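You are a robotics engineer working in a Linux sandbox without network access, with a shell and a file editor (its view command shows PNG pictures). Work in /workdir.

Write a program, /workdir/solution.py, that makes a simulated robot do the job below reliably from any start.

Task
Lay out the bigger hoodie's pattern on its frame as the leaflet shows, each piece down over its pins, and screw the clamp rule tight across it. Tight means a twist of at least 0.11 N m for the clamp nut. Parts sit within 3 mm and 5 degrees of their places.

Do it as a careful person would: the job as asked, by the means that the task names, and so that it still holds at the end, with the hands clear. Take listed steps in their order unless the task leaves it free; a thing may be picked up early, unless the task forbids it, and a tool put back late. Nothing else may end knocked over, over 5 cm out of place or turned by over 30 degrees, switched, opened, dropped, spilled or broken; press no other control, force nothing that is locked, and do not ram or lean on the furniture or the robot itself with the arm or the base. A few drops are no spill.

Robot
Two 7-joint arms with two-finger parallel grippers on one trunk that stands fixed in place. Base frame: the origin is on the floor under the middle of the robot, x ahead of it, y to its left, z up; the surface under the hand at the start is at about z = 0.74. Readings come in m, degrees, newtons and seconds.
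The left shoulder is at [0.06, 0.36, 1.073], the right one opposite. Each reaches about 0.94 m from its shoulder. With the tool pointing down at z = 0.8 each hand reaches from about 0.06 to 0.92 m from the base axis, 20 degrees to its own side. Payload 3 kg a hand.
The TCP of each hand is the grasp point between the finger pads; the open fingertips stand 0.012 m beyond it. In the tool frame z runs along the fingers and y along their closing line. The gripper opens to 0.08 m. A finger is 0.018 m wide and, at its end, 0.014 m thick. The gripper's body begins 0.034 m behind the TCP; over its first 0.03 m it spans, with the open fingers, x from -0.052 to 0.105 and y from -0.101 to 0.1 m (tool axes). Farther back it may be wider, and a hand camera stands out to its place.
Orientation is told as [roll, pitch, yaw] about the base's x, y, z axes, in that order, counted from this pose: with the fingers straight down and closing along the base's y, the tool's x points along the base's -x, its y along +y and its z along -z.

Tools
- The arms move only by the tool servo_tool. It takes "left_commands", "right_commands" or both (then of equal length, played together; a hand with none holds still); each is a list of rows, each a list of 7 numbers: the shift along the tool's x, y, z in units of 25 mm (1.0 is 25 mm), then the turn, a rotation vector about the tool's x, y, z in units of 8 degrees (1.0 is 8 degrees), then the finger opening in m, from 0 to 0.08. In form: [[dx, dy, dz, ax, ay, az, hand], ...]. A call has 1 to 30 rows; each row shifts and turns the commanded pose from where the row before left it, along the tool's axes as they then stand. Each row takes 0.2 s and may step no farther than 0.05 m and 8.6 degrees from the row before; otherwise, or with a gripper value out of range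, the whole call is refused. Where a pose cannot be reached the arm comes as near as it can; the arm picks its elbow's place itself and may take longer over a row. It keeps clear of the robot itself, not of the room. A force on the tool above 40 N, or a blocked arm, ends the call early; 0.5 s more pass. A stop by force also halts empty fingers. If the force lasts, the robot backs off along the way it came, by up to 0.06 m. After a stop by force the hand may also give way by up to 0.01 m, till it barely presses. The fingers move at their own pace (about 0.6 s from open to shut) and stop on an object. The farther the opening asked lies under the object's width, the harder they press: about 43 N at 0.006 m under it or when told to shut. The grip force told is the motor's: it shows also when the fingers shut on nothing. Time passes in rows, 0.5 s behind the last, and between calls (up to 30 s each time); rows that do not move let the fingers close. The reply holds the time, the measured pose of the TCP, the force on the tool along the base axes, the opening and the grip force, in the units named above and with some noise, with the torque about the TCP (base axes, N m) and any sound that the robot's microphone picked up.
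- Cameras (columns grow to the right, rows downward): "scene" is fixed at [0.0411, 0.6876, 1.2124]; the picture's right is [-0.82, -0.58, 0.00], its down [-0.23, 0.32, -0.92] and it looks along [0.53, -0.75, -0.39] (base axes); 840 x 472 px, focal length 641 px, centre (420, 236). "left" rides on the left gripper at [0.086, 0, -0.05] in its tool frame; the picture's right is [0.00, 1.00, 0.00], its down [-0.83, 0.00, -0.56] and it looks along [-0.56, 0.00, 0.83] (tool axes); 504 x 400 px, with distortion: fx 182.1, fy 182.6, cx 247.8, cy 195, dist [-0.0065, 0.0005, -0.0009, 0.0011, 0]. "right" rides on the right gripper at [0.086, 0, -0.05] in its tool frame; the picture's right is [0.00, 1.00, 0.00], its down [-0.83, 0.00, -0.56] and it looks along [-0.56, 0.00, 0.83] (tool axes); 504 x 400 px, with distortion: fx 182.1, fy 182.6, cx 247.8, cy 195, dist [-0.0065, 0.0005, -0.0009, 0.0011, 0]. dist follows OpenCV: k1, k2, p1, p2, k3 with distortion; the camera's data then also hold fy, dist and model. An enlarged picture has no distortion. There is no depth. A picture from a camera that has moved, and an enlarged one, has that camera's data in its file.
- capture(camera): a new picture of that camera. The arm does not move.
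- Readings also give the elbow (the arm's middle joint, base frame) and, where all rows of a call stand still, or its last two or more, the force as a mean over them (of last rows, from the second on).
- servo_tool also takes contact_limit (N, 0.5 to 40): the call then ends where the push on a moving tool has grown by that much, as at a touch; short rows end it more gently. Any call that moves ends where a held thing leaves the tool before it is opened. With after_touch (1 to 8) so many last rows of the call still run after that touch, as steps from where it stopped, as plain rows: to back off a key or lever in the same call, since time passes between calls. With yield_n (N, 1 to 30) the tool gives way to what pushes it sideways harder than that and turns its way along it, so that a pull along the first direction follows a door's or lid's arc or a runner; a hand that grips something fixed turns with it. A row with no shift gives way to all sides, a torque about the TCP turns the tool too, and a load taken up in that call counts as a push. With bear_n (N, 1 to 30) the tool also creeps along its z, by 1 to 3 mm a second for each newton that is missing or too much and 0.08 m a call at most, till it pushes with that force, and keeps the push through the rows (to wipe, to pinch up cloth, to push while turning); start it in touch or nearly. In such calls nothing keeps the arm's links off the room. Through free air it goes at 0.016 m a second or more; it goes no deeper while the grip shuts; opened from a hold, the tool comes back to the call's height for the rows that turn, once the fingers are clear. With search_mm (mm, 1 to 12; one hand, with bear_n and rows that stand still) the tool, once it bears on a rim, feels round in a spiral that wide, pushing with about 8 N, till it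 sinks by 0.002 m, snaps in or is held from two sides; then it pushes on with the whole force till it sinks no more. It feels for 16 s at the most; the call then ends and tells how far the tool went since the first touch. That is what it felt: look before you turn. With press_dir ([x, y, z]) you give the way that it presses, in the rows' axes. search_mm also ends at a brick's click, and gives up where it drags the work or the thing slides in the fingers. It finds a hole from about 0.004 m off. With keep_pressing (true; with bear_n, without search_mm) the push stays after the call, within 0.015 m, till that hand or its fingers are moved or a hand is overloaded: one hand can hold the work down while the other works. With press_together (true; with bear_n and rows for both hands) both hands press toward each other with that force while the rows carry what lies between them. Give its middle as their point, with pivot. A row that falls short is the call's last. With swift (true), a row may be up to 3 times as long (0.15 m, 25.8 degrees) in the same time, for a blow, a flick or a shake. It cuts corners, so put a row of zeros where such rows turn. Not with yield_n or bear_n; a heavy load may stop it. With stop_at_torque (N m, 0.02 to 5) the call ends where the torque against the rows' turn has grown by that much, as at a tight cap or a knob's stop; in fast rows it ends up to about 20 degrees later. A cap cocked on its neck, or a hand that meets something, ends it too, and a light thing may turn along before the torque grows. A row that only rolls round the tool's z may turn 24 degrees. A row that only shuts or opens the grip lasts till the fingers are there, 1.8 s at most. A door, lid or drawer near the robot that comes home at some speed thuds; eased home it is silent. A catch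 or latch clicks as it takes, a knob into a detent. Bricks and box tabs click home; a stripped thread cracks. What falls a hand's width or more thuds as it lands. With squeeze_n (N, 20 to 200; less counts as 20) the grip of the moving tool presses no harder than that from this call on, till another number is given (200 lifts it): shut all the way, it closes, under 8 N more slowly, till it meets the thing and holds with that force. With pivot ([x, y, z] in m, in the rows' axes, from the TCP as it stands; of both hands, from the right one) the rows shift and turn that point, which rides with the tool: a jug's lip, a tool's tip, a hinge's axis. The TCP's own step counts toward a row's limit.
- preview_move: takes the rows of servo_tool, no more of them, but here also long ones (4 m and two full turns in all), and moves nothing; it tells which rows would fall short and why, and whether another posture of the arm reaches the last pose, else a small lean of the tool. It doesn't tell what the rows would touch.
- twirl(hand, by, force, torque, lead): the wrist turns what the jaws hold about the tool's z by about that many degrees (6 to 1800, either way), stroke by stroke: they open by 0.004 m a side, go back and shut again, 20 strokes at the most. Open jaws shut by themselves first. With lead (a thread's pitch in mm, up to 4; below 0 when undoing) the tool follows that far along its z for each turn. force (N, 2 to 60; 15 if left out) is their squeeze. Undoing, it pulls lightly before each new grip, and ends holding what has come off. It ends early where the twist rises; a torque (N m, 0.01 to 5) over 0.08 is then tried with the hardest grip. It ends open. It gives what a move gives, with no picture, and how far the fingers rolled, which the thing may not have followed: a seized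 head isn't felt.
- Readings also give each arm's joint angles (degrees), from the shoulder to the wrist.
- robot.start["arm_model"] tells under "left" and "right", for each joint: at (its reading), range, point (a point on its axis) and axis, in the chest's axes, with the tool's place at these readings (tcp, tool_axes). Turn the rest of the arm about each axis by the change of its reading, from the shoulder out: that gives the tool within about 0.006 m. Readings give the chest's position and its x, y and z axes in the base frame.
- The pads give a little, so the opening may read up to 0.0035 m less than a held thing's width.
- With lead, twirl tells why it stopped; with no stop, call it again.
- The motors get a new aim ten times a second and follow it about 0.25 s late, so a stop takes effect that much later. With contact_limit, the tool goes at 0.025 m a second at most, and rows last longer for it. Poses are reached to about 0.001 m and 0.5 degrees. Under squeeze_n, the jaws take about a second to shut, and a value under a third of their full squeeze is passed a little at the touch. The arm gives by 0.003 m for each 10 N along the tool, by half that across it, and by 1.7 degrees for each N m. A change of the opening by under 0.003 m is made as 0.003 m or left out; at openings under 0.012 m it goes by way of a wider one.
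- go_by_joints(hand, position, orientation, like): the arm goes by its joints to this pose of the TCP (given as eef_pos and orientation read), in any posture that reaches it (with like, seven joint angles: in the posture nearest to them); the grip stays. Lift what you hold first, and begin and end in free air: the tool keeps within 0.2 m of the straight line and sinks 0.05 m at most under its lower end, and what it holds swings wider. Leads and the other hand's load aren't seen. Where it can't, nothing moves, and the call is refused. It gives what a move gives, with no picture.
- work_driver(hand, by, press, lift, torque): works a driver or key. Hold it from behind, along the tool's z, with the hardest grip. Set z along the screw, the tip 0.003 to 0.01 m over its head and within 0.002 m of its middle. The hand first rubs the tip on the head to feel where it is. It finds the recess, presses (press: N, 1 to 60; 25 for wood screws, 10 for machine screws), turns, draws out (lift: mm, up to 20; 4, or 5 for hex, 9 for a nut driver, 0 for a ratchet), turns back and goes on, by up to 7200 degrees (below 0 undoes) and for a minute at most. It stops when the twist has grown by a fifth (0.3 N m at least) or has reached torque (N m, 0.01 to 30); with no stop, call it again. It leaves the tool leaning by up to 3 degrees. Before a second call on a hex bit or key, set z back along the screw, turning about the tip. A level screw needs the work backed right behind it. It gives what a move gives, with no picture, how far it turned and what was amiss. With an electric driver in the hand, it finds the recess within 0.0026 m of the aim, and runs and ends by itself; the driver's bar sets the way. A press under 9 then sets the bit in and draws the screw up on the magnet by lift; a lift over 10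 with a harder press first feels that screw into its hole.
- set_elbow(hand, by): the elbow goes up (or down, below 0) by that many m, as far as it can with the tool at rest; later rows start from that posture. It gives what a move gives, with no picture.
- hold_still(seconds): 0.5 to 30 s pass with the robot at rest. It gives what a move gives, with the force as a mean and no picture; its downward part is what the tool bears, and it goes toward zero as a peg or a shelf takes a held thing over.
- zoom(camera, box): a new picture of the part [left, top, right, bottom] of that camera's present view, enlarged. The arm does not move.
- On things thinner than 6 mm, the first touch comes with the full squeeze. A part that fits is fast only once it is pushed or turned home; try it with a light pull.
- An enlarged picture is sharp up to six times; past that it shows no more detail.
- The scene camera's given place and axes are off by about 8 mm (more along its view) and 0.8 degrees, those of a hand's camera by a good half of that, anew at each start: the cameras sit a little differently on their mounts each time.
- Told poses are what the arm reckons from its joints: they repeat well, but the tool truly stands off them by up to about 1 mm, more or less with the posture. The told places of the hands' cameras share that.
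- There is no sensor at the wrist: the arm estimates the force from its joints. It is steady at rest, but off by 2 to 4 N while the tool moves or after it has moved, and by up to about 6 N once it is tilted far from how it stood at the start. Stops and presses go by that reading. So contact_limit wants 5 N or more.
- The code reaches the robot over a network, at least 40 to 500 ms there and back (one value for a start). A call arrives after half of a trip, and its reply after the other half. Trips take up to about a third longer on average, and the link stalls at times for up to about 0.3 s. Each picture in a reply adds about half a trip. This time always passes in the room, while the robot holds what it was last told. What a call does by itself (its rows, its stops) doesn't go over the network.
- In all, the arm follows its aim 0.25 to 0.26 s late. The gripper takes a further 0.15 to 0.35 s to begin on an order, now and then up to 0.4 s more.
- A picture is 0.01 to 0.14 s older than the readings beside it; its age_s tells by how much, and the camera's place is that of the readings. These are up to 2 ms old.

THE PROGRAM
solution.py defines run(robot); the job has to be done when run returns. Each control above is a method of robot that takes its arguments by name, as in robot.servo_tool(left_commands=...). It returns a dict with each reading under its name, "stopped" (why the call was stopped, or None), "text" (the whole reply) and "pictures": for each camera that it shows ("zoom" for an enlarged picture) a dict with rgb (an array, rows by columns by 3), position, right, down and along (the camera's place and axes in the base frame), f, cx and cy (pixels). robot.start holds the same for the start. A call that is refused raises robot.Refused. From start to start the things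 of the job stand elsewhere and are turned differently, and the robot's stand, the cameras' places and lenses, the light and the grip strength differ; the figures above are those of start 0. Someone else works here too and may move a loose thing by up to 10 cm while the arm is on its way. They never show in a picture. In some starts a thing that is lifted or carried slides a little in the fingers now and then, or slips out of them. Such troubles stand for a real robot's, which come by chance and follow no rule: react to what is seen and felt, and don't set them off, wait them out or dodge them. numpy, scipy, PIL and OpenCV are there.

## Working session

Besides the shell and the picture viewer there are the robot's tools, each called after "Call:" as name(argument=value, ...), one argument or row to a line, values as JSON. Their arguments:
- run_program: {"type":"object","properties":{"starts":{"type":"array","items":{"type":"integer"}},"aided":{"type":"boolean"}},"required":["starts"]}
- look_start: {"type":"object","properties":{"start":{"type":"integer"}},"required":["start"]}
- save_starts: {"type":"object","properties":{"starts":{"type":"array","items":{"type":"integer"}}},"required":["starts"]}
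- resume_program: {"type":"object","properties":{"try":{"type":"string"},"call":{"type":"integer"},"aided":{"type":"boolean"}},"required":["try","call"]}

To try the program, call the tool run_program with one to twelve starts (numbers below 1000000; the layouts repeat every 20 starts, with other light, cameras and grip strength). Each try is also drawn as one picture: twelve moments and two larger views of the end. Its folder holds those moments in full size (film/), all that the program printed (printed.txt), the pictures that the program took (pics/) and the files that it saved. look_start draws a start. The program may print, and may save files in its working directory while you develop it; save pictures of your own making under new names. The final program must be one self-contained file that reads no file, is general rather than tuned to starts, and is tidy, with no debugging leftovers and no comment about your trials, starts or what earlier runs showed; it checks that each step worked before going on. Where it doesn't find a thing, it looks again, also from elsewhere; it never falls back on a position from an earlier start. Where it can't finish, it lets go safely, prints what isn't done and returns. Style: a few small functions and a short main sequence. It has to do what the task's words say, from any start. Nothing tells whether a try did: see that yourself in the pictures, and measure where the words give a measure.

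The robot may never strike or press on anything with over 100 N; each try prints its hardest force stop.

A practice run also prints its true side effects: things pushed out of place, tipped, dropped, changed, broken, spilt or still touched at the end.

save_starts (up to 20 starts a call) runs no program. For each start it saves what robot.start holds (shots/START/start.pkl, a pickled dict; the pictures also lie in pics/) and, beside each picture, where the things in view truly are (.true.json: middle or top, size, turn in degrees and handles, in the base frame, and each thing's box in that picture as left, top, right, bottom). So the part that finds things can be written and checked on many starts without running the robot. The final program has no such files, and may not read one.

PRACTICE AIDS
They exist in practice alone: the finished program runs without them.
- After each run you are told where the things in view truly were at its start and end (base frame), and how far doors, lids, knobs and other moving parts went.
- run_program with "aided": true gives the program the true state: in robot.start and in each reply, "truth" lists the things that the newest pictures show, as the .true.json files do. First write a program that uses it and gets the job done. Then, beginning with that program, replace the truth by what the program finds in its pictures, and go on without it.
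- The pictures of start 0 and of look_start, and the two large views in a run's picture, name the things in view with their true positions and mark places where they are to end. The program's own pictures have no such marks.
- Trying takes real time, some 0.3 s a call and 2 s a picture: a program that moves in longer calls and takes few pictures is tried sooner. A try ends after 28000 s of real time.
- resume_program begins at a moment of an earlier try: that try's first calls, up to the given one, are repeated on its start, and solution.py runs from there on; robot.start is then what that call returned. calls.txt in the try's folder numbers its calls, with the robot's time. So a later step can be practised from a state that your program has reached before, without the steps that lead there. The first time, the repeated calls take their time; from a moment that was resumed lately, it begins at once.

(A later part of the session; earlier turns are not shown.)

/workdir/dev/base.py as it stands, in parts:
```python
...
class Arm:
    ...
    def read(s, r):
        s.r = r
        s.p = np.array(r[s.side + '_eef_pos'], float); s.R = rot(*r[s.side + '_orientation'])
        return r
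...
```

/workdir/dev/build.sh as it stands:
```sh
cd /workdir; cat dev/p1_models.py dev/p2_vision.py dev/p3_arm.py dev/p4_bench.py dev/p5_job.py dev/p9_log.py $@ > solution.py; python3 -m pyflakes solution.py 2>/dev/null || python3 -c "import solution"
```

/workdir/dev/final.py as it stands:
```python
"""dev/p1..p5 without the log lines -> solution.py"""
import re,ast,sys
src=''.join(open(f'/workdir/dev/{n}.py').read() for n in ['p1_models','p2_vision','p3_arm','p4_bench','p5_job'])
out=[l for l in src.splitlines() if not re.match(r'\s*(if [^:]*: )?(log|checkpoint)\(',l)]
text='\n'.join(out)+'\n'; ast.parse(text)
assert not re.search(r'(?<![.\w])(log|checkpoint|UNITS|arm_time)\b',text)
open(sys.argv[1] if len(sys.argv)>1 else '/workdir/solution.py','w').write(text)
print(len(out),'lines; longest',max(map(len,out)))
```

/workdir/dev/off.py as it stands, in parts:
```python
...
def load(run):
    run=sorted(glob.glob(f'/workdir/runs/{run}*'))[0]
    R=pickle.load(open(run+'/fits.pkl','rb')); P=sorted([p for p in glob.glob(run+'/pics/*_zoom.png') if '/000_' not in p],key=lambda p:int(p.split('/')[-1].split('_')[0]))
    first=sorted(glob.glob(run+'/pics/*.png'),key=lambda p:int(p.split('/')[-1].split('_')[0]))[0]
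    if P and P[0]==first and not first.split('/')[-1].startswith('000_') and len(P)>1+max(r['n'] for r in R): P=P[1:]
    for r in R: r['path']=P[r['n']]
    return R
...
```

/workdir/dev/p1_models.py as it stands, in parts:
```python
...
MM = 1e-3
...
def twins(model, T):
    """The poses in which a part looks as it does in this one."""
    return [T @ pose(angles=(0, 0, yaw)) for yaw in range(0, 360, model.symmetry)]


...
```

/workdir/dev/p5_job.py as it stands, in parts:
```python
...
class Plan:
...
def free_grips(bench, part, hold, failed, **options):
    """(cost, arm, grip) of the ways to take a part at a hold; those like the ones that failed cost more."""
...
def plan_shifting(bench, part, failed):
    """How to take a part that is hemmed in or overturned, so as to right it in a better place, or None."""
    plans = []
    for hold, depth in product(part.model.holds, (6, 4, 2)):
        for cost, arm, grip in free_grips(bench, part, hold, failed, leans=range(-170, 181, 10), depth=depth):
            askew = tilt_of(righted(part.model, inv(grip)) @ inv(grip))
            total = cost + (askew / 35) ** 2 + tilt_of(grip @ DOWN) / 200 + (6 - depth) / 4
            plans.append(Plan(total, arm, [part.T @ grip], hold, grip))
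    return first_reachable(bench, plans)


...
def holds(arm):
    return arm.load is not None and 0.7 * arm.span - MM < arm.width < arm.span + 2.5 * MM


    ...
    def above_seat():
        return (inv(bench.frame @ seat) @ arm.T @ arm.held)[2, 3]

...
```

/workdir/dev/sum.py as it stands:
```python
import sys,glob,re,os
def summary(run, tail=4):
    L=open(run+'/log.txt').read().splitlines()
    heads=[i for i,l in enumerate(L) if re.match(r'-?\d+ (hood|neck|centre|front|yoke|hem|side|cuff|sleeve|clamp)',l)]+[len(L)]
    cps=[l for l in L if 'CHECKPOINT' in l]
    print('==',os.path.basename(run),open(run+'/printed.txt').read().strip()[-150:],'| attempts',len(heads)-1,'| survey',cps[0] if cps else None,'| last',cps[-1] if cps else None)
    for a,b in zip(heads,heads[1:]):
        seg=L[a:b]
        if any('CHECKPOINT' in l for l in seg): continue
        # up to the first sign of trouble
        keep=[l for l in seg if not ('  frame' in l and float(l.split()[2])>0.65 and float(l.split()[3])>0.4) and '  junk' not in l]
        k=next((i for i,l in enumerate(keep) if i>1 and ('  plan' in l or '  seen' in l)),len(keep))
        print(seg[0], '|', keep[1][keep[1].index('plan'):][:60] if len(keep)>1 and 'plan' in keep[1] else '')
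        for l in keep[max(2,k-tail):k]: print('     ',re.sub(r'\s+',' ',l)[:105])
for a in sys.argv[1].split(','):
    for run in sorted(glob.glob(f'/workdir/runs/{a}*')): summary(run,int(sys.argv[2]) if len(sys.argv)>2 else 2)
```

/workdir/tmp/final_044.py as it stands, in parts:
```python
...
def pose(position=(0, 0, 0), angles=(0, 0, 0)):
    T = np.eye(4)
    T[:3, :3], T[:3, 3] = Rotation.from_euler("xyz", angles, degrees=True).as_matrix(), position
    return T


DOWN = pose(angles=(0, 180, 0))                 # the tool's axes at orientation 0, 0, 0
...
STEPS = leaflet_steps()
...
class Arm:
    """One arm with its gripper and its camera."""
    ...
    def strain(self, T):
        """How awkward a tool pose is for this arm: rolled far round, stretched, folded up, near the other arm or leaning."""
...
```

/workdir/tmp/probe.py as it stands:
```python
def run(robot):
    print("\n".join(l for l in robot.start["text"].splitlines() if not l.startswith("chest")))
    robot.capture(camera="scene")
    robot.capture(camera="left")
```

Call:
resume_program(
  try="044_start214",
  call=768,
)

```text
start 214: the program ran to its end; ended at 923 s after 2 calls; force stops 1, the hardest at 40 N; side effects: pattern nut is still touched; picture: runs/045_start214/film.png
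truly, at the start (base frame, m): front piece middle [0.35, 0.365, 0.76], turned -86.0 degrees; front piece middle [0.53, -0.155, 0.76], turned -93.0 degrees; yoke piece middle [0.578, -0.248, 0.76], turned 117.0 degrees; yoke piece middle [0.47, 0.275, 0.76], turned -98.0 degrees; side panel middle [0.36, 0.295, 0.76], turned -93.0 degrees; side panel middle [0.323, -0.32, 0.751], turned -65.0 degrees; sleeve piece middle [0.36, -0.155, 0.76], turned -87.0 degrees; sleeve piece middle [0.48, 0.365, 0.76], turned -94.0 degrees; cuff piece middle [0.554, 0.471, 0.751], turned -26.0 degrees; cuff piece middle [0.435, -0.24, 0.76], turned -104.0 degrees; hood half middle [0.555, 0.285, 0.76], turned -75.0 degrees; hood half middle [0.445, -0.165, 0.76], turned -110.0 degrees; centre strip middle [0.35, -0.212, 0.76], turned -90.0 degrees; neck insert middle [0.497, -0.24, 0.76], turned -65.0 degrees; hood gusset middle [0.36, 0.25, 0.76], turned -85.0 degrees; hem band middle [0.326, -0.002, 0.76], turned -90.0 degrees
truly, at the end (base frame, m): front piece middle [0.431, 0.025, 0.774], turned -90.0 degrees; front piece middle [0.431, 0.096, 0.774], turned -90.0 degrees; yoke piece middle [0.5, 0.025, 0.774], turned -90.0 degrees; yoke piece middle [0.501, 0.096, 0.774], turned -89.0 degrees; side panel middle [0.431, 0.132, 0.774], turned -90.0 degrees; side panel middle [0.432, -0.011, 0.774], turned -90.0 degrees; sleeve piece middle [0.456, -0.044, 0.774], turned -90.0 degrees; sleeve piece middle [0.455, 0.165, 0.774], turned -90.0 degrees; cuff piece middle [0.394, 0.165, 0.774], turned -90.0 degrees; cuff piece middle [0.394, -0.045, 0.774], turned -89.0 degrees; hood half middle [0.55, 0.03, 0.774], turned -90.0 degrees; hood half middle [0.549, 0.092, 0.774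], turned -90.0 degrees; centre strip middle [0.431, 0.06, 0.774], turned -90.0 degrees; neck insert middle [0.501, 0.061, 0.774], turned -90.0 degrees; hood gusset middle [0.549, 0.061, 0.774], turned -90.0 degrees; hem band middle [0.374, 0.06, 0.774], turned -90.0 degrees
time_s: 922.4
left_eef_pos: [0.4798, 0.3598, 0.8165]
left_orientation: [0.6, 0.2, -44.2]
left_ft_force: [-1.5, -1.1, -0.3]
left_ft_torque: [0.02, -0.22, 0.13]
left_gripper_width: 0.0224
left_grip_force: 35.3
left_joint angles: [-11.8, 31.2, 16.3, 117.8, 163.5, -32.9, -208.0]
left_elbow: [0.2911, 0.3849, 1.3019]
left hand out of reach, approached as far as the arm can: row 8 (row 8: joint 5, 6, 7 at its end (1 is at the shoulder); short by 0.021 m and 1.0 degrees)
right_eef_pos: [0.4213, -0.5507, 1.0492]
right_orientation: [0.0, -0.2, 0.2]
right_ft_force: [-0.7, -0.9, -0.4]
right_ft_torque: [-0.01, 0.01, 0.08]
right_gripper_width: 0.0187
right_grip_force: 0.0
right_joint angles: [-6.6, -24.5, -20.4, 145.8, -9.7, 57.5, -20.2]
right_elbow: [-0.003, -0.382, 1.3931]
left joints allow a turn about the tool's z of: [0.0, -320.0]
stops so far: 1, the hardest at 40 N
```

```bash
cd /workdir && cp tmp/final_044.py solution.py && md5sum solution.py; ls runs/045_start214 runs/045_start214/pics | head -30
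```

```text
6f9ec3de048d405d8c151218e4355d50  solution.py
runs/045_start214:
calls.txt
film
film.png
pics
printed.txt
solution.py

runs/045_start214/pics:
824_scene.json
824_scene.png
825_left.json
825_left.png
```

View /workdir/runs/045_start214/pics/824_scene.png

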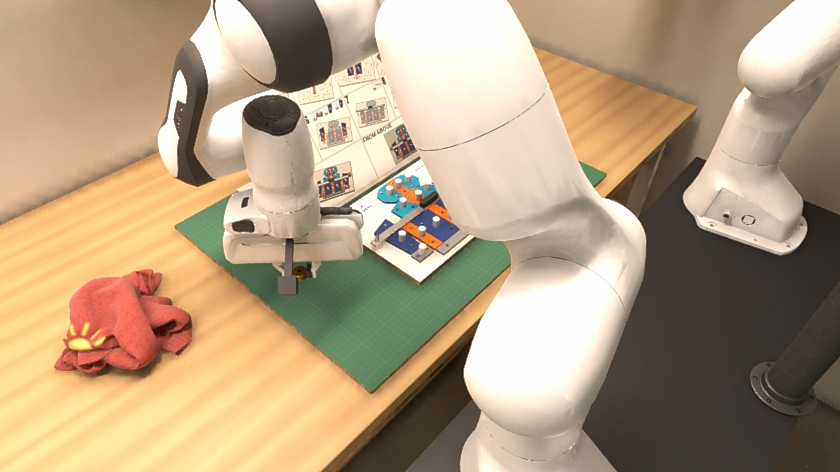

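```bash
cd /workdir && cp tmp/probe.py solution.py
```

```text
(no output)
```

Call:
resume_program(
  try="044_start214",
  call=756,
)

```text
start 214: the program ran to its end; ended at 919 s after 2 calls; force stops 1, the hardest at 40 N; side effects: pattern nut is still touched; picture: runs/046_start214/film.png
truly, at the start (base frame, m): front piece middle [0.35, 0.365, 0.76], turned -86.0 degrees; front piece middle [0.53, -0.155, 0.76], turned -93.0 degrees; yoke piece middle [0.578, -0.248, 0.76], turned 117.0 degrees; yoke piece middle [0.47, 0.275, 0.76], turned -98.0 degrees; side panel middle [0.36, 0.295, 0.76], turned -93.0 degrees; side panel middle [0.323, -0.32, 0.751], turned -65.0 degrees; sleeve piece middle [0.36, -0.155, 0.76], turned -87.0 degrees; sleeve piece middle [0.48, 0.365, 0.76], turned -94.0 degrees; cuff piece middle [0.554, 0.471, 0.751], turned -26.0 degrees; cuff piece middle [0.435, -0.24, 0.76], turned -104.0 degrees; hood half middle [0.555, 0.285, 0.76], turned -75.0 degrees; hood half middle [0.445, -0.165, 0.76], turned -110.0 degrees; centre strip middle [0.35, -0.212, 0.76], turned -90.0 degrees; neck insert middle [0.497, -0.24, 0.76], turned -65.0 degrees; hood gusset middle [0.36, 0.25, 0.76], turned -85.0 degrees; hem band middle [0.326, -0.002, 0.76], turned -90.0 degrees
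truly, at the end (base frame, m): front piece middle [0.431, 0.025, 0.774], turned -90.0 degrees; front piece middle [0.431, 0.096, 0.774], turned -90.0 degrees; yoke piece middle [0.5, 0.025, 0.774], turned -90.0 degrees; yoke piece middle [0.501, 0.096, 0.774], turned -89.0 degrees; side panel middle [0.431, 0.132, 0.774], turned -90.0 degrees; side panel middle [0.432, -0.011, 0.774], turned -90.0 degrees; sleeve piece middle [0.456, -0.044, 0.774], turned -90.0 degrees; sleeve piece middle [0.455, 0.165, 0.774], turned -90.0 degrees; cuff piece middle [0.394, 0.165, 0.774], turned -90.0 degrees; hood half middle [0.55, 0.03, 0.774], turned -90.0 degrees; hood half middle [0.549, 0.092, 0.774], turned -90.0 degrees; centre strip middle [0.431, 0.06, 0.774], turned -90.0 degrees; neck insert middle [0.501, 0.061, 0.774], turned -90.0 degrees; hood gusset middle [0.549, 0.061, 0.774], turned -90.0 degrees; hem band middle [0.374, 0.06, 0.774], turned -90.0 degrees; clamp rule middle [0.469, 0.061, 0.779], turned -90.0 degrees
time_s: 918.5
left_eef_pos: [0.4477, 0.2282, 0.8277]
left_orientation: [-0.3, -0.6, 0.0]
left_ft_force: [-1.4, -0.4, -1.1]
left_ft_torque: [0.2, -0.24, 0.17]
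left_gripper_width: 0.0224
left_grip_force: 35.3
left_joint angles: [4.3, 28.5, 18.7, 120.6, 163.6, -32.6, -145.4]
left_elbow: [0.2771, 0.3169, 1.3129]
left hand out of reach, approached as far as the arm can: row 12 (row 12: joint 5, 6 at its end (1 is at the shoulder); short by 0.011 m and 3.0 degrees)
right_eef_pos: [0.4205, -0.5513, 1.0494]
right_orientation: [0.0, -0.2, 0.2]
right_ft_force: [-1.4, -1.2, -0.5]
right_ft_torque: [0.14, -0.18, -0.05]
right_gripper_width: 0.0187
right_grip_force: 0.0
right_joint angles: [-6.6, -24.5, -20.4, 145.8, -9.8, 57.5, -20.3]
right_elbow: [-0.004, -0.382, 1.3931]
left joints allow a turn about the tool's z of: [70.0, -260.0]
stops so far: 1, the hardest at 40 N
```

```bash
cd /workdir && cp tmp/final_044.py solution.py && md5sum solution.py; ls runs/046_start214/pics; grep -h "plan" runs/03[1-7]_*/log.txt runs/041*/log.txt | awk '{c=$3; b=(c<1)?"<1":(c<2)?"1-2":(c<3)?"2-3":(c<4)?"3-4":(c<6)?"4-6":">6"; n[b]++} END{for(k in n)print k,n[k]}'; grep -c "move failed .* False" runs/03[1-7]_*/log.txt | grep -v ":0"
```

```text
6f9ec3de048d405d8c151218e4355d50  solution.py
812_scene.json
812_scene.png
813_left.json
813_left.png
3-4 12
1-2 79
<1 638
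2-3 27
4-6 8
>6 3
runs/031_start34/log.txt:17
runs/035_start60/log.txt:2
runs/037_start74/log.txt:2
```

```bash
cd /workdir && awk '{d=$2-p; p=$2; if((($1>=283&&$1<=332)||($1>=626&&$1<=646)||($1>=690&&$1<=745))) printf "%s %s %.1f | ", $1,substr($4,1,2),d}' runs/044_start214/calls.txt; echo; cp tmp/probe.py solution.py
```

```text
283 se 1.4 | 284 zo 0.0 | 285 zo 0.5 | 286 se 4.9 | 287 pr 0.1 | 288 se 2.9 | 289 zo 0.1 | 290 se 1.2 | 291 se 1.4 | 292 zo 0.1 | 293 se 2.8 | 294 zo 0.1 | 295 pr 0.5 | 296 pr 0.1 | 297 pr 0.1 | 298 pr 0.1 | 299 pr 0.1 | 300 pr 0.1 | 301 pr 0.1 | 302 pr 0.1 | 303 pr 0.1 | 304 pr 0.1 | 305 pr 0.0 | 306 pr 0.2 | 307 pr 0.0 | 308 se 3.1 | 309 pr 0.0 | 310 se 5.8 | 311 zo 0.1 | 312 se 1.3 | 313 se 1.6 | 314 zo 0.1 | 315 se 1.6 | 316 se 1.8 | 317 se 1.4 | 318 se 3.0 | 319 se 1.0 | 320 zo 0.1 | 321 zo 0.2 | 322 se 1.7 | 323 se 1.0 | 324 zo 0.1 | 325 zo 0.2 | 326 se 2.7 | 327 se 2.2 | 328 se 1.4 | 329 zo 0.1 | 330 zo 0.4 | 331 pr 0.5 | 332 se 1.8 | 626 se 1.8 | 627 se 1.4 | 628 zo 0.0 | 629 zo 0.5 | 630 se 3.6 | 631 pr 0.1 | 632 se 3.7 | 633 zo 0.1 | 634 se 1.7 | 635 zo 0.1 | 636 se 2.7 | 637 zo 0.0 | 638 se 2.8 | 639 zo 0.1 | 640 se 1.7 | 641 zo 0.1 | 642 pr 0.8 | 643 se 1.2 | 644 zo 0.0 | 645 se 2.1 | 646 se 1.6 | 690 zo 0.3 | 691 zo 0.3 | 692 se 3.8 | 693 pr 0.1 | 694 se 3.6 | 695 zo 0.1 | 696 se 1.4 | 697 se 1.6 | 698 zo 0.1 | 699 se 1.8 | 700 se 1.0 | 701 se 1.0 | 702 se 1.8 | 703 se 1.4 | 704 se 2.2 | 705 se 1.0 | 706 se 1.0 | 707 se 1.0 | 708 se 1.0 | 709 se 1.0 | 710 zo 0.1 | 711 zo 0.2 | 712 se 1.6 | 713 se 1.0 | 714 se 1.0 | 715 se 1.0 | 716 se 1.0 | 717 zo 0.1 | 718 zo 0.3 | 719 se 1.3 | 720 se 1.0 | 721 se 1.0 | 722 se 1.0 | 723 se 1.0 | 724 zo 0.0 | 725 zo 0.3 | 726 se 1.3 | 727 se 1.0 | 728 se 1.0 | 729 se 1.0 | 730 se 1.0 | 731 zo 0.1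 | 732 zo 0.3 | 733 se 1.3 | 734 se 1.0 | 735 zo 0.1 | 736 zo 0.2 | 737 se 2.6 | 738 se 10.8 | 739 se 1.6 | 740 se 1.4 | 741 zo 0.1 | 742 zo 0.4 | 743 pr 1.3 | 744 se 5.4 | 745 zo 0.1 | 
```

Call:
resume_program(
  try="044_start214",
  call=744,
)

```text
start 214: the program ran to its end; ended at 901 s after 2 calls; force stops 1, the hardest at 40 N; side effects: none; picture: runs/047_start214/film.png
truly, at the start (base frame, m): front piece middle [0.35, 0.365, 0.76], turned -86.0 degrees; front piece middle [0.53, -0.155, 0.76], turned -93.0 degrees; yoke piece middle [0.578, -0.248, 0.76], turned 117.0 degrees; yoke piece middle [0.47, 0.275, 0.76], turned -98.0 degrees; side panel middle [0.36, 0.295, 0.76], turned -93.0 degrees; side panel middle [0.323, -0.32, 0.751], turned -65.0 degrees; sleeve piece middle [0.36, -0.155, 0.76], turned -87.0 degrees; sleeve piece middle [0.48, 0.365, 0.76], turned -94.0 degrees; cuff piece middle [0.554, 0.471, 0.751], turned -26.0 degrees; cuff piece middle [0.435, -0.24, 0.76], turned -104.0 degrees; hood half middle [0.555, 0.285, 0.76], turned -75.0 degrees; hood half middle [0.445, -0.165, 0.76], turned -110.0 degrees; centre strip middle [0.35, -0.212, 0.76], turned -90.0 degrees; neck insert middle [0.497, -0.24, 0.76], turned -65.0 degrees; hood gusset middle [0.36, 0.25, 0.76], turned -85.0 degrees; hem band middle [0.326, -0.002, 0.76], turned -90.0 degrees
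truly, at the end (base frame, m): front piece middle [0.431, 0.025, 0.774], turned -90.0 degrees; front piece middle [0.431, 0.096, 0.774], turned -90.0 degrees; yoke piece middle [0.5, 0.025, 0.774], turned -90.0 degrees; side panel middle [0.432, -0.011, 0.774], turned -90.0 degrees; sleeve piece middle [0.456, -0.044, 0.774], turned -90.0 degrees; cuff piece middle [0.394, -0.045, 0.774], turned -89.0 degrees; hood half middle [0.55, 0.03, 0.774], turned -90.0 degrees; centre strip middle [0.431, 0.06, 0.774], turned -90.0 degrees; neck insert middle [0.501, 0.061, 0.774], turned -90.0 degrees; clamp rule middle [0.469, 0.061, 0.779], turned -90.0 degrees; clamp nut middle [0.292, 0.439, 0.747], turned 143.0 degrees; clamp nut middle [0.26, -0.143, 0.752], turned -86.0 degrees; red long-sleeved top middle [0.641, 0.593, 0.764], its own corners (two of the hem, then the upper outer ends) [[0.654, 0.689, 0.745], [0.729, 0.507, 0.743], [0.666, 0.55, 0.748], [0.586, 0.587, 0.743]], the middle of its top edge [0.707, 0.617, 0.741], 20% lying open; pattern frame middle [0.47, 0.061, 0.768], turned -90.0 degrees
time_s: 901.0
left_eef_pos: [0.2946, 0.4395, 0.8084]
left_orientation: [0.0, -0.2, -71.8]
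left_ft_force: [-1.3, -1.3, 0.1]
left_ft_torque: [0.15, -0.27, 0.15]
left_gripper_width: 0.0326
left_grip_force: 0.1
left_joint angles: [95.2, 35.1, -84.3, 173.3, 86.2, 35.2, -145.0]
left_elbow: [0.1251, 0.1649, 1.3269]
right_eef_pos: [0.4206, -0.5513, 1.0493]
right_orientation: [0.0, -0.2, 0.2]
right_ft_force: [-0.7, -1.6, 0.5]
right_ft_torque: [0.08, -0.19, 0.03]
right_gripper_width: 0.0187
right_grip_force: 0.0
right_joint angles: [-6.6, -24.5, -20.4, 145.8, -9.8, 57.5, -20.3]
right_elbow: [-0.004, -0.382, 1.3931]
left joints allow a turn about the tool's z of: [60.0, -260.0]
stops so far: 1, the hardest at 40 N
```

```bash
cd /workdir && cp tmp/final_044.py solution.py && md5sum solution.py; ls runs/047_start214/pics
```

```text
6f9ec3de048d405d8c151218e4355d50  solution.py
799_scene.json
799_scene.png
800_left.json
800_left.png
```

```bash
cd /workdir && cp tmp/probe.py solution.py
```

```text
(no output)
```

Call:
resume_program(
  try="044_start214",
  call=738,
)

```text
start 214: the program ran to its end; ended at 891 s after 2 calls; force stops 1, the hardest at 40 N; side effects: pattern rule is still touched; picture: runs/048_start214/film.png
truly, at the start (base frame, m): front piece middle [0.35, 0.365, 0.76], turned -86.0 degrees; front piece middle [0.53, -0.155, 0.76], turned -93.0 degrees; yoke piece middle [0.578, -0.248, 0.76], turned 117.0 degrees; yoke piece middle [0.47, 0.275, 0.76], turned -98.0 degrees; side panel middle [0.36, 0.295, 0.76], turned -93.0 degrees; side panel middle [0.323, -0.32, 0.751], turned -65.0 degrees; sleeve piece middle [0.36, -0.155, 0.76], turned -87.0 degrees; sleeve piece middle [0.48, 0.365, 0.76], turned -94.0 degrees; cuff piece middle [0.554, 0.471, 0.751], turned -26.0 degrees; cuff piece middle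 [0.435, -0.24, 0.76], turned -104.0 degrees; hood half middle [0.555, 0.285, 0.76], turned -75.0 degrees; hood half middle [0.445, -0.165, 0.76], turned -110.0 degrees; centre strip middle [0.35, -0.212, 0.76], turned -90.0 degrees; neck insert middle [0.497, -0.24, 0.76], turned -65.0 degrees; hood gusset middle [0.36, 0.25, 0.76], turned -85.0 degrees; hem band middle [0.326, -0.002, 0.76], turned -90.0 degrees
truly, at the end (base frame, m): front piece middle [0.431, 0.025, 0.774], turned -90.0 degrees; front piece middle [0.431, 0.096, 0.774], turned -90.0 degrees; yoke piece middle [0.5, 0.025, 0.774], turned -90.0 degrees; yoke piece middle [0.501, 0.096, 0.774], turned -89.0 degrees; side panel middle [0.431, 0.132, 0.774], turned -90.0 degrees; side panel middle [0.432, -0.011, 0.774], turned -90.0 degrees; sleeve piece middle [0.456, -0.044, 0.774], turned -90.0 degrees; sleeve piece middle [0.455, 0.165, 0.774], turned -90.0 degrees; cuff piece middle [0.394, 0.165, 0.774], turned -90.0 degrees; cuff piece middle [0.394, -0.045, 0.774], turned -89.0 degrees; hood half middle [0.55, 0.03, 0.774], turned -90.0 degrees; hood half middle [0.549, 0.092, 0.774], turned -90.0 degrees; centre strip middle [0.431, 0.06, 0.774], turned -90.0 degrees; neck insert middle [0.501, 0.061, 0.774], turned -90.0 degrees; hood gusset middle [0.549, 0.061, 0.774], turned -90.0 degrees; hem band middle [0.374, 0.06, 0.774], turned -90.0 degrees
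time_s: 890.8
left_eef_pos: [0.4698, 0.0602, 0.7877]
left_orientation: [-0.1, -2.1, 1.5]
left_ft_force: [-1.6, -1.4, 0.7]
left_mean force: [0.11, -0.7, 5.78]
left_ft_torque: [-0.1, -0.17, 0.13]
left_gripper_width: 0.0435
left_grip_force: 34.7
left_joint angles: [24.9, 25.1, 9.4, 135.3, -16.1, 18.7, 50.0]
left_elbow: [0.2431, 0.2599, 1.325]
right_eef_pos: [0.4205, -0.5513, 1.0495]
right_orientation: [0.0, -0.2, 0.2]
right_ft_force: [-0.5, -1.3, 0.3]
right_mean force: [-0.31, -1.13, 0.34]
right_ft_torque: [0.24, 0.0, 0.12]
right_gripper_width: 0.0187
right_grip_force: 0.0
right_joint angles: [-6.6, -24.5, -20.4, 145.8, -9.8, 57.5, -20.3]
right_elbow: [-0.004, -0.3819, 1.393]
left joints allow a turn about the tool's z of: [290.0, -120.0]
the left tool went since the first touch: [-0.0004, 0.0018, -0.0001]
stops so far: 1, the hardest at 40 N
stopped in row 5 (left hand): the force on the tool passed its limit at 40 N (the readings are from after the stop); the commanded pose is now the measured one
```

```bash
cd /workdir && cp tmp/final_044.py solution.py && md5sum solution.py; ls runs/048_start214/pics; grep -h "felt" runs/0[23]*/log.txt | cut -c1-200 | tail -20
```

```text
6f9ec3de048d405d8c151218e4355d50  solution.py
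793_scene.json
793_scene.png
794_left.json
794_left.png
136   felt stopped in row 5 (right hand): it sank and bears again, or is held from two sides; the commanded pose is now t 468.40 [1.1 -0.2 8.6 -0.1 -0.2 0.0]
154   felt stopped in row 5 (left hand): it sank and bears again, or is held from two sides; the commanded pose is now th 534.90 [0.5 -0.7 7.8 -0.3 0.5 -0.0]
251   felt None 862.90 [0.0 0.9 3.3 0.5 0.4 -0.7]
101   felt stopped in row 5 (right hand): it sank and bears again, or is held from two sides; the commanded pose is now t 366.60 [1.1 -0.0 7.4 -0.2 -0.8 -1.0]
156   felt stopped in row 5 (left hand): it sank and bears again, or is held from two sides; the commanded pose is now th 564.60 [1.1 -0.3 8.0 -0.2 -0.2 -0.7]
198   felt stopped in row 5 (right hand): it sank and bears again, or is held from two sides; the commanded pose is now t 739.90 [1.0 -0.5 7.9 -0.5 -0.2 0.0]
259   felt stopped in row 5 (left hand): it sank and bears again, or is held from two sides; the commanded pose is now th 947.20 [1.6 1.6 3.3 -0.9 0.2 0.1]
116   felt None 349.80 [-0.1 2.1 8.1 0.9 -0.7 -0.4]
199   felt stopped in row 5 (left hand): it sank and bears again, or is held from two sides; the commanded pose is now th 650.70 [0.2 0.3 8.1 -0.1 -0.1 0.0]
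119   felt stopped in row 5 (right hand): it sank and bears again, or is held from two sides; the commanded pose is now t 457.70 [0.3 -0.3 8.1 -0.5 -0.4 0.1]
191   felt stopped in row 5 (right hand): it sank and bears again, or is held from two sides; the commanded pose is now t 795.50 [0.3 0.4 0.1 -0.2 -0.2 0.2]
234   felt stopped in row 5 (right hand): it sank and bears again, or is held from two sides; the commanded pose is now t 908.20 [0.4 0.5 6.6 0.0 0.2 -0.0]
101   felt stopped in row 5 (left hand): it sank and bears again, or is held from two sides; the commanded pose is now th 335.10 [1.2 -0.3 7.8 -0.4 -0.6 0.3]
117   felt stopped in row 5 (left hand): it sank and bears again, or is held from two sides; the commanded pose is now th 413.70 [1.0 -0.6 8.3 -1.4 -1.4 -1.2]
218   felt stopped in row 5 (right hand): it sank and bears again, or is held from two sides; the commanded pose is now t 744.80 [-0.7 -0.0 12.3 -0.5 1.3 0.4]
77   felt stopped in row 5 (right hand): it sank and bears again, or is held from two sides; the commanded pose is now t 284.80 [-0.1 0.3 8.2 -0.1 -0.0 0.1]
256   felt None 1089.40 [0.5 -1.3 13.0 -1.6 0.3 1.7]
71   felt stopped in row 5 (left hand): it sank and bears again, or is held from two sides; the commanded pose is now th 231.00 [0.2 0.5 -0.0 0.3 0.1 0.4]
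75   felt stopped in row 5 (left hand): it sank and bears again, or is held from two sides; the commanded pose is now th 243.50 [0.7 0.7 8.8 0.0 -0.0 -0.1]
83   felt None 295.10 [1.3 0.1 7.6 0.9 -0.0 2.3]
```

```bash
cd /workdir && cat > tmp/cramp.py <<'E'
import sys,glob,pickle
sys.path.insert(0,'/workdir/tmp')
from final_044 import *
import __main__
def arm(sign):
    a=Arm.__new__(Arm); a.sign=sign; a.shoulder=np.array([0.06,0.36*sign,1.073]); return a
arms=[arm(1),arm(-1)]
names=[m.name for m in dict.fromkeys(m for m,_ in STEPS)]
seen=set()
for f in sorted(glob.glob('/workdir/runs/03[1-7]_*/states.pkl')):
    s=int(f.split('start')[1].split('/')[0])%20
    S=pickle.load(open(f,'rb'))
    if not S or s in seen: continue
    st=S[min(S)]
    if len(st['loose'])<19: continue
    seen.add(s)
    out=[]
    for k,T in st['loose']:
        c=min(a.strain(pose(T[:3,3]+(0,0,0.02),(0,0,y))@DOWN) for a in arms for y in range(0,360,10))
        if c>1: out.append(f"{names[k-1]} {T[:2,3].round(3)} {c:.1f}")
    print(s,out)
print(sorted(seen))
E
python3 tmp/cramp.py; grep -h -A1 "  down" runs/03[1-7]_*/log.txt runs/041*/log.txt | grep "  down" | sed 's/.*down \[//; s/\].*//' | awk '{z=$3; b=(z<0.5)?"<0.5":(z<1)?"0.5-1":(z<2)?"1-2":">2"; n[b]++} END{for(k in n)print k,n[k]}'; sed -n '/^def plan_laying/,/^def plan_shifting/p' dev/p5_job.py; grep -n "above_seat" dev/p5_job.py
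```

```text
13 []
14 ['front [0.342 0.366] 1.6', 'clamp nut [0.293 0.44 ] 5.1', 'side panel [ 0.316 -0.323] 3.0']
15 []
16 []
17 []
18 []
19 []
0 []
2 []
3 []
4 []
6 ['centre strip [ 0.333 -0.312] 1.9', 'side panel [ 0.311 -0.447] 2.5']
8 ['centre strip [ 0.334 -0.312] 1.8', 'clamp nut [ 0.271 -0.244] 3.1']
9 []
10 []
1 []
5 ['clamp nut [0.268 0.271] 5.0', 'centre strip [ 0.334 -0.312] 1.8', 'clamp nut [ 0.315 -0.431] 2.6']
7 []
11 []
12 []
[0, 1, 2, 3, 4, 5, 6, 7, 8, 9, 10, 11, 12, 13, 14, 15, 16, 17, 18, 19]
1-2 91
0.5-1 241
<0.5 240
>2 4
def plan_laying(bench, part, seat, failed):
    """How to take a part by its handle straight to its seat, or None."""
    hold, others, plans = part.model.holds[0], bench.obstacles(but=part), []
    for cost, arm, grip in free_grips(bench, part, hold, failed):
        for seating in twins(part.model, seat):
            goal = bench.frame @ seating @ grip
            total = cost + crowding(bench, goal, hold.width + 6 * MM, others) + arm.strain(goal)
            plans.append(Plan(total, arm, [part.T @ grip, goal], hold, grip, seating))
    return first_reachable(bench, plans)


def plan_shifting(bench, part, failed):
158:    def above_seat():
168:        if not arm.move(raised(above, -height), step=1.5 * MM, contact_limit=9) and holds(arm) and above_seat() > MM:
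171:        if above_seat() < 2 * MM:
```

```bash
cd /workdir && cp dev/p5_job.py tmp/p5_044.py && python3 - <<'E'
p='/workdir/dev/p5_job.py'; s=open(p).read()
def sub(old,new):
    global s
    assert s.count(old)==1,old
    s=s.replace(old,new)
sub("and holds(arm) and above_seat() > MM:","and holds(arm) and above_seat() > 2 * MM:")
sub('''    """How to take a part by its handle straight to its seat, or None."""
''','''    """How to take a part by its handle straight to its seat without cramping the arm, or None."""
''')
sub('''    for cost, arm, grip in free_grips(bench, part, hold, failed):
        for seating in twins(part.model, seat):
''','''    for cost, arm, grip in free_grips(bench, part, hold, failed):
        if arm.strain(part.T @ grip) > 4:
            continue
        for seating in twins(part.model, seat):
''')
sub('''    """How to take a part that is hemmed in or overturned, so as to right it in a better place, or None."""''',
    '''    """How to take a part that is hemmed in, overturned or hard to reach, so as to right it in a better place, or None."""''')
open(p,'w').write(s)
E
sh dev/build.sh
```

```text
(no output)
```

Call:
run_program(
  starts=[214,225],
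)

```text
start 214: the program ran to its end; ended at 1437 s after 898 calls; force stops 0; side effects: none; picture: runs/049_start214/film.png
truly, at the start (base frame, m): front piece middle [0.35, 0.365, 0.76], turned -86.0 degrees; front piece middle [0.53, -0.155, 0.76], turned -93.0 degrees; yoke piece middle [0.578, -0.248, 0.76], turned 117.0 degrees; yoke piece middle [0.47, 0.275, 0.76], turned -98.0 degrees; side panel middle [0.36, 0.295, 0.76], turned -93.0 degrees; side panel middle [0.323, -0.32, 0.751], turned -65.0 degrees; sleeve piece middle [0.36, -0.155, 0.76], turned -87.0 degrees; sleeve piece middle [0.48, 0.365, 0.76], turned -94.0 degrees; cuff piece middle [0.554, 0.471, 0.751], turned -26.0 degrees; cuff piece middle [0.435, -0.24, 0.76], turned -104.0 degrees; hood half middle [0.555, 0.285, 0.76], turned -75.0 degrees; hood half middle [0.445, -0.165, 0.76], turned -110.0 degrees; centre strip middle [0.35, -0.212, 0.76], turned -90.0 degrees; neck insert middle [0.497, -0.24, 0.76], turned -65.0 degrees; hood gusset middle [0.36, 0.25, 0.76], turned -85.0 degrees; hem band middle [0.326, -0.002, 0.76], turned -90.0 degrees
truly, at the end (base frame, m): front piece middle [0.428, 0.023, 0.774], turned -90.0 degrees; front piece middle [0.428, 0.094, 0.774], turned -91.0 degrees; yoke piece middle [0.497, 0.022, 0.774], turned -90.0 degrees; yoke piece middle [0.497, 0.093, 0.774], turned -90.0 degrees; side panel middle [0.428, 0.13, 0.774], turned -91.0 degrees; side panel middle [0.427, -0.013, 0.774], turned -90.0 degrees; sleeve piece middle [0.451, -0.047, 0.774], turned -91.0 degrees; sleeve piece middle [0.453, 0.163, 0.774], turned -91.0 degrees; cuff piece middle [0.391, 0.163, 0.774], turned -90.0 degrees; cuff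 piece middle [0.39, -0.047, 0.774], turned -90.0 degrees; hood half middle [0.546, 0.027, 0.774], turned -90.0 degrees; hood half middle [0.547, 0.089, 0.774], turned -90.0 degrees; centre strip middle [0.428, 0.059, 0.774], turned -90.0 degrees; neck insert middle [0.498, 0.058, 0.774], turned -90.0 degrees; hood gusset middle [0.547, 0.058, 0.774], turned -90.0 degrees; hem band middle [0.371, 0.059, 0.774], turned -90.0 degrees
Done: the pattern is laid out and the clamp rule is screwed tight.

start 225: the program ran to its end; ended at 1394 s after 872 calls; force stops 0; side effects: none; picture: runs/049_start225/film.png
truly, at the start (base frame, m): front piece middle [0.35, 0.265, 0.76], turned -86.0 degrees; front piece middle [0.53, -0.255, 0.76], turned -93.0 degrees; yoke piece middle [0.56, -0.34, 0.76], turned -78.0 degrees; yoke piece middle [0.47, 0.175, 0.76], turned -98.0 degrees; side panel middle [0.36, 0.195, 0.76], turned -93.0 degrees; side panel middle [0.423, -0.467, 0.751], turned -111.0 degrees; sleeve piece middle [0.36, -0.255, 0.76], turned -87.0 degrees; sleeve piece middle [0.48, 0.265, 0.76], turned -94.0 degrees; cuff piece middle [0.583, 0.384, 0.751], turned -179.0 degrees; cuff piece middle [0.435, -0.34, 0.76], turned -104.0 degrees; hood half middle [0.555, 0.185, 0.76], turned -75.0 degrees; hood half middle [0.445, -0.265, 0.76], turned -110.0 degrees; centre strip middle [0.35, -0.312, 0.76], turned -90.0 degrees; neck insert middle [0.497, -0.34, 0.76], turned -65.0 degrees; hood gusset middle [0.386, 0.149, 0.76], turned 71.0 degrees; hem band middle [0.326, -0.102, 0.76], turned -90.0 degrees
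truly, at the end (base frame, m): front piece middle [0.431, -0.075, 0.774], turned -90.0 degrees; front piece middle [0.43, -0.004, 0.774], turned -90.0 degrees; yoke piece middle [0.5, -0.075, 0.774], turned -90.0 degrees; yoke piece middle [0.5, -0.004, 0.774], turned -90.0 degrees; side panel middle [0.43, 0.032, 0.774], turned -90.0 degrees; side panel middle [0.431, -0.111, 0.774], turned -90.0 degrees; sleeve piece middle [0.455, -0.144, 0.774], turned -90.0 degrees; sleeve piece middle [0.454, 0.065, 0.774], turned -90.0 degrees; cuff piece middle [0.393, 0.066, 0.774], turned 90.0 degrees; cuff piece middle [0.394, -0.145, 0.774], turned -89.0 degrees; hood half middle [0.549, -0.07, 0.774], turned -90.0 degrees; hood half middle [0.549, -0.008, 0.774], turned -90.0 degrees; centre strip middle [0.43, -0.04, 0.774], turned -90.0 degrees; neck insert middle [0.5, -0.04, 0.774], turned -89.0 degrees; hood gusset middle [0.549, -0.039, 0.774], turned 90.0 degrees; hem band middle [0.374, -0.039, 0.774], turned -90.0 degrees
Done: the pattern is laid out and the clamp rule is screwed tight.
```

```bash
cd /workdir && cp tmp/final_044.py solution.py; python3 dev/sum.py 049 3; grep -h "felt\|move failed .* False" runs/049*/log.txt | cut -c1-170; for r in runs/049*; do echo $r; awk '/CHECKPOINT 17/{f=1} /CHECKPOINT laid/{f=0} f' $r/log.txt | grep "plan\|lies\|CHECK" | cut -c1-110; done
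```

```text
== 049_start214 Done: the pattern is laid out and the clamp rule is screwed tight. | attempts 22 | survey 87 CHECKPOINT 0 call 165 | last 309 CHECKPOINT inspect call 886
95 neck insert 286.00 | plan 0.70 right ([-0.1 0.1 84.8] [-0.1 -0.1 59.8])
      97 both 0.95 [-0.1 -0.1 0.2 0.1 0.0 0.0]
      97 width 11.90 35.40
      98 held 0.38 [0.3 0.9 -1.8 -2.1 -1.5 -3.8] [0.0 0.8 24.2] 1.74
257 clamp nut 856.80 | plan 1.50 left ([0.1 20.0 48.6])
      258 track 0.74 [1.1 1.4 -2.5 5.9 -5.7 -1.2]
      259 track 0.93 [-1.6 -1.8 0.4 -6.3 6.6 -0.3]
      259 width 23.10 34.80
269 clamp nut 925.80 | plan 2.90 left ([-1.9 -10.0 3.7])
      271 track 0.92 [-0.1 -0.1 -0.4 0.3 -0.2 3.1]
      271 both 0.88 [0.1 -0.1 0.1 0.0 -0.0 3.4]
      271 width 22.40 34.60
== 049_start225 Done: the pattern is laid out and the clamp rule is screwed tight. | attempts 23 | survey 63 CHECKPOINT 0 call 127 | last 286 CHECKPOINT inspect call 860
71 neck insert 220.30 | plan 0.65 right ([0.0 0.1 85.0] [-0.1 0.1 59.8])
      73 both 0.97 [0.1 0.1 -0.2 0.3 -0.3 0.0]
      73 width 12.00 28.80
      74 held 0.44 [-0.0 -0.0 -0.9 -2.5 0.8 -2.4] [0.2 0.1 23.6] 0.93
92 front 333.90 | plan 0.38 right ([0.1 0.2 37.1] [-0.0 0.1 39.8])
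      94 STOP 253 4 (right hand): the held thing left the tool; the commanded pose is now the measured one [-2.
      94 move failed right True [115.7 -211.9 -1.6 0.0 0.2 2.6] (-63.30 39.10 70.00 145.30 -65.80 40.80 24.20)
      95 track 0.29 [-0.9 0.1 0.8 -3.5 -2.0 -0.9]
241 clamp nut 848.20 | plan 1.62 left ([1.5 28.0 -3.4])
      243 track 0.87 [1.7 -0.3 1.2 -1.3 -5.8 0.2]
      243 both 0.90 [1.2 -0.4 1.5 -1.7 -4.2 0.1]
      243 width 23.10 29.70
245 clamp nut 888.60 | plan 0.76 left ([0.1 -8.0 10.8] [-0.1 -0.1 0.0])
      246 track 0.51 [0.5 0.3 18.4 178.9 -1.9 -14.1]
      247 track 0.59 [-0.1 0.2 -0.6 -0.0 0.9 -1.5]
158   felt stopped in row 5 (left hand): it sank and bears again, or is held from two sides; the commanded pose is now th 558.60 [0.3 -1.4 8.3 0.1 -0.0 0.9]
285   felt stopped in row 5 (right hand): it sank and bears again, or is held from two sides; the commanded pose is now t 1006.10 [2.0 -3.3 5.3 0.4 0.3 -0.1]
128   felt stopped in row 5 (left hand): it sank and bears again, or is held from two sides; the commanded pose is now th 501.20 [0.3 -0.2 7.9 -0.4 -0.3 -0.7]
runs/049_start214
257 CHECKPOINT 17 call 681
257   plan 1.50 left ([0.1 20.0 48.6])
259   plan 0.35 left ([-0.2 20.0 -0.0])
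261   plan 0.47 left ([0.1 0.2 10.2] [-0.1 -0.3 20.0])
269   lies [0.2 -0.3 -0.3 -0.4 0.6 -0.7]
269 CHECKPOINT 18 call 732
269   plan 2.90 left ([-1.9 -10.0 3.7])
271   plan 1.63 left ([-0.1 51.9 44.9])
273   plan 0.40 right ([-0.5 0.6 6.3] [0.1 -0.3 -20.0])
285   STOP 790 5 (right hand): the force on the tool changed by as much as was asked; the commanded pose now l
287   lies [-0.4 0.6 -0.1 0.5 0.7 0.4]
runs/049_start225
241 CHECKPOINT 17 call 687
241   plan 1.62 left ([1.5 28.0 -3.4])
243   plan 0.63 left ([0.1 31.1 0.0])
243   STOP 702 7 (left hand): the force on the tool changed by as much as was asked; the commanded pose now li
245   plan 0.76 left ([0.1 -8.0 10.8] [-0.1 -0.1 0.0])
248   plan 0.86 left ([-0.1 7.1 -169.2] [-0.1 -0.1 0.0])
254   STOP 744 8 (left hand): the force on the tool changed by as much as was asked; the commanded pose now li
256   lies [0.1 0.3 -0.2 -0.1 -0.7 1.3]
256 CHECKPOINT 18 call 748
256   plan 2.83 right ([-0.0 0.1 2.0] [-0.2 -0.1 -20.3])
262   STOP 771 8 (right hand): the force on the tool changed by as much as was asked; the commanded pose now l
264   lies [-0.4 0.3 -0.3 0.2 0.7 -0.6]
```

```bash
cd /workdir && python3 dev/final.py && python3 dev/lint.py solution.py; diff tmp/final_044.py solution.py; cp solution.py tmp/final_050.py; md5sum solution.py; ls runs | grep -c "start3[0-9][0-9]$"
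```

```text
1257 lines; longest 130
undefined []
unused ['_', 'run', '__init__']
unused attrs set()
1000c1000
<     """How to take a part by its handle straight to its seat, or None."""
---
>     """How to take a part by its handle straight to its seat without cramping the arm, or None."""
1002a1003,1004
>         if arm.strain(part.T @ grip) > 4:
>             continue
1011c1013
<     """How to take a part that is hemmed in or overturned, so as to right it in a better place, or None."""
---
>     """How to take a part that is hemmed in, overturned or hard to reach, so as to right it in a better place, or None."""
1096c1098
<         if not arm.move(raised(above, -height), step=1.5 * MM, contact_limit=9) and holds(arm) and above_seat() > MM:
---
>         if not arm.move(raised(above, -height), step=1.5 * MM, contact_limit=9) and holds(arm) and above_seat() > 2 * MM:
659a424668494453b22ebc1ce83835c6  solution.py
0
```

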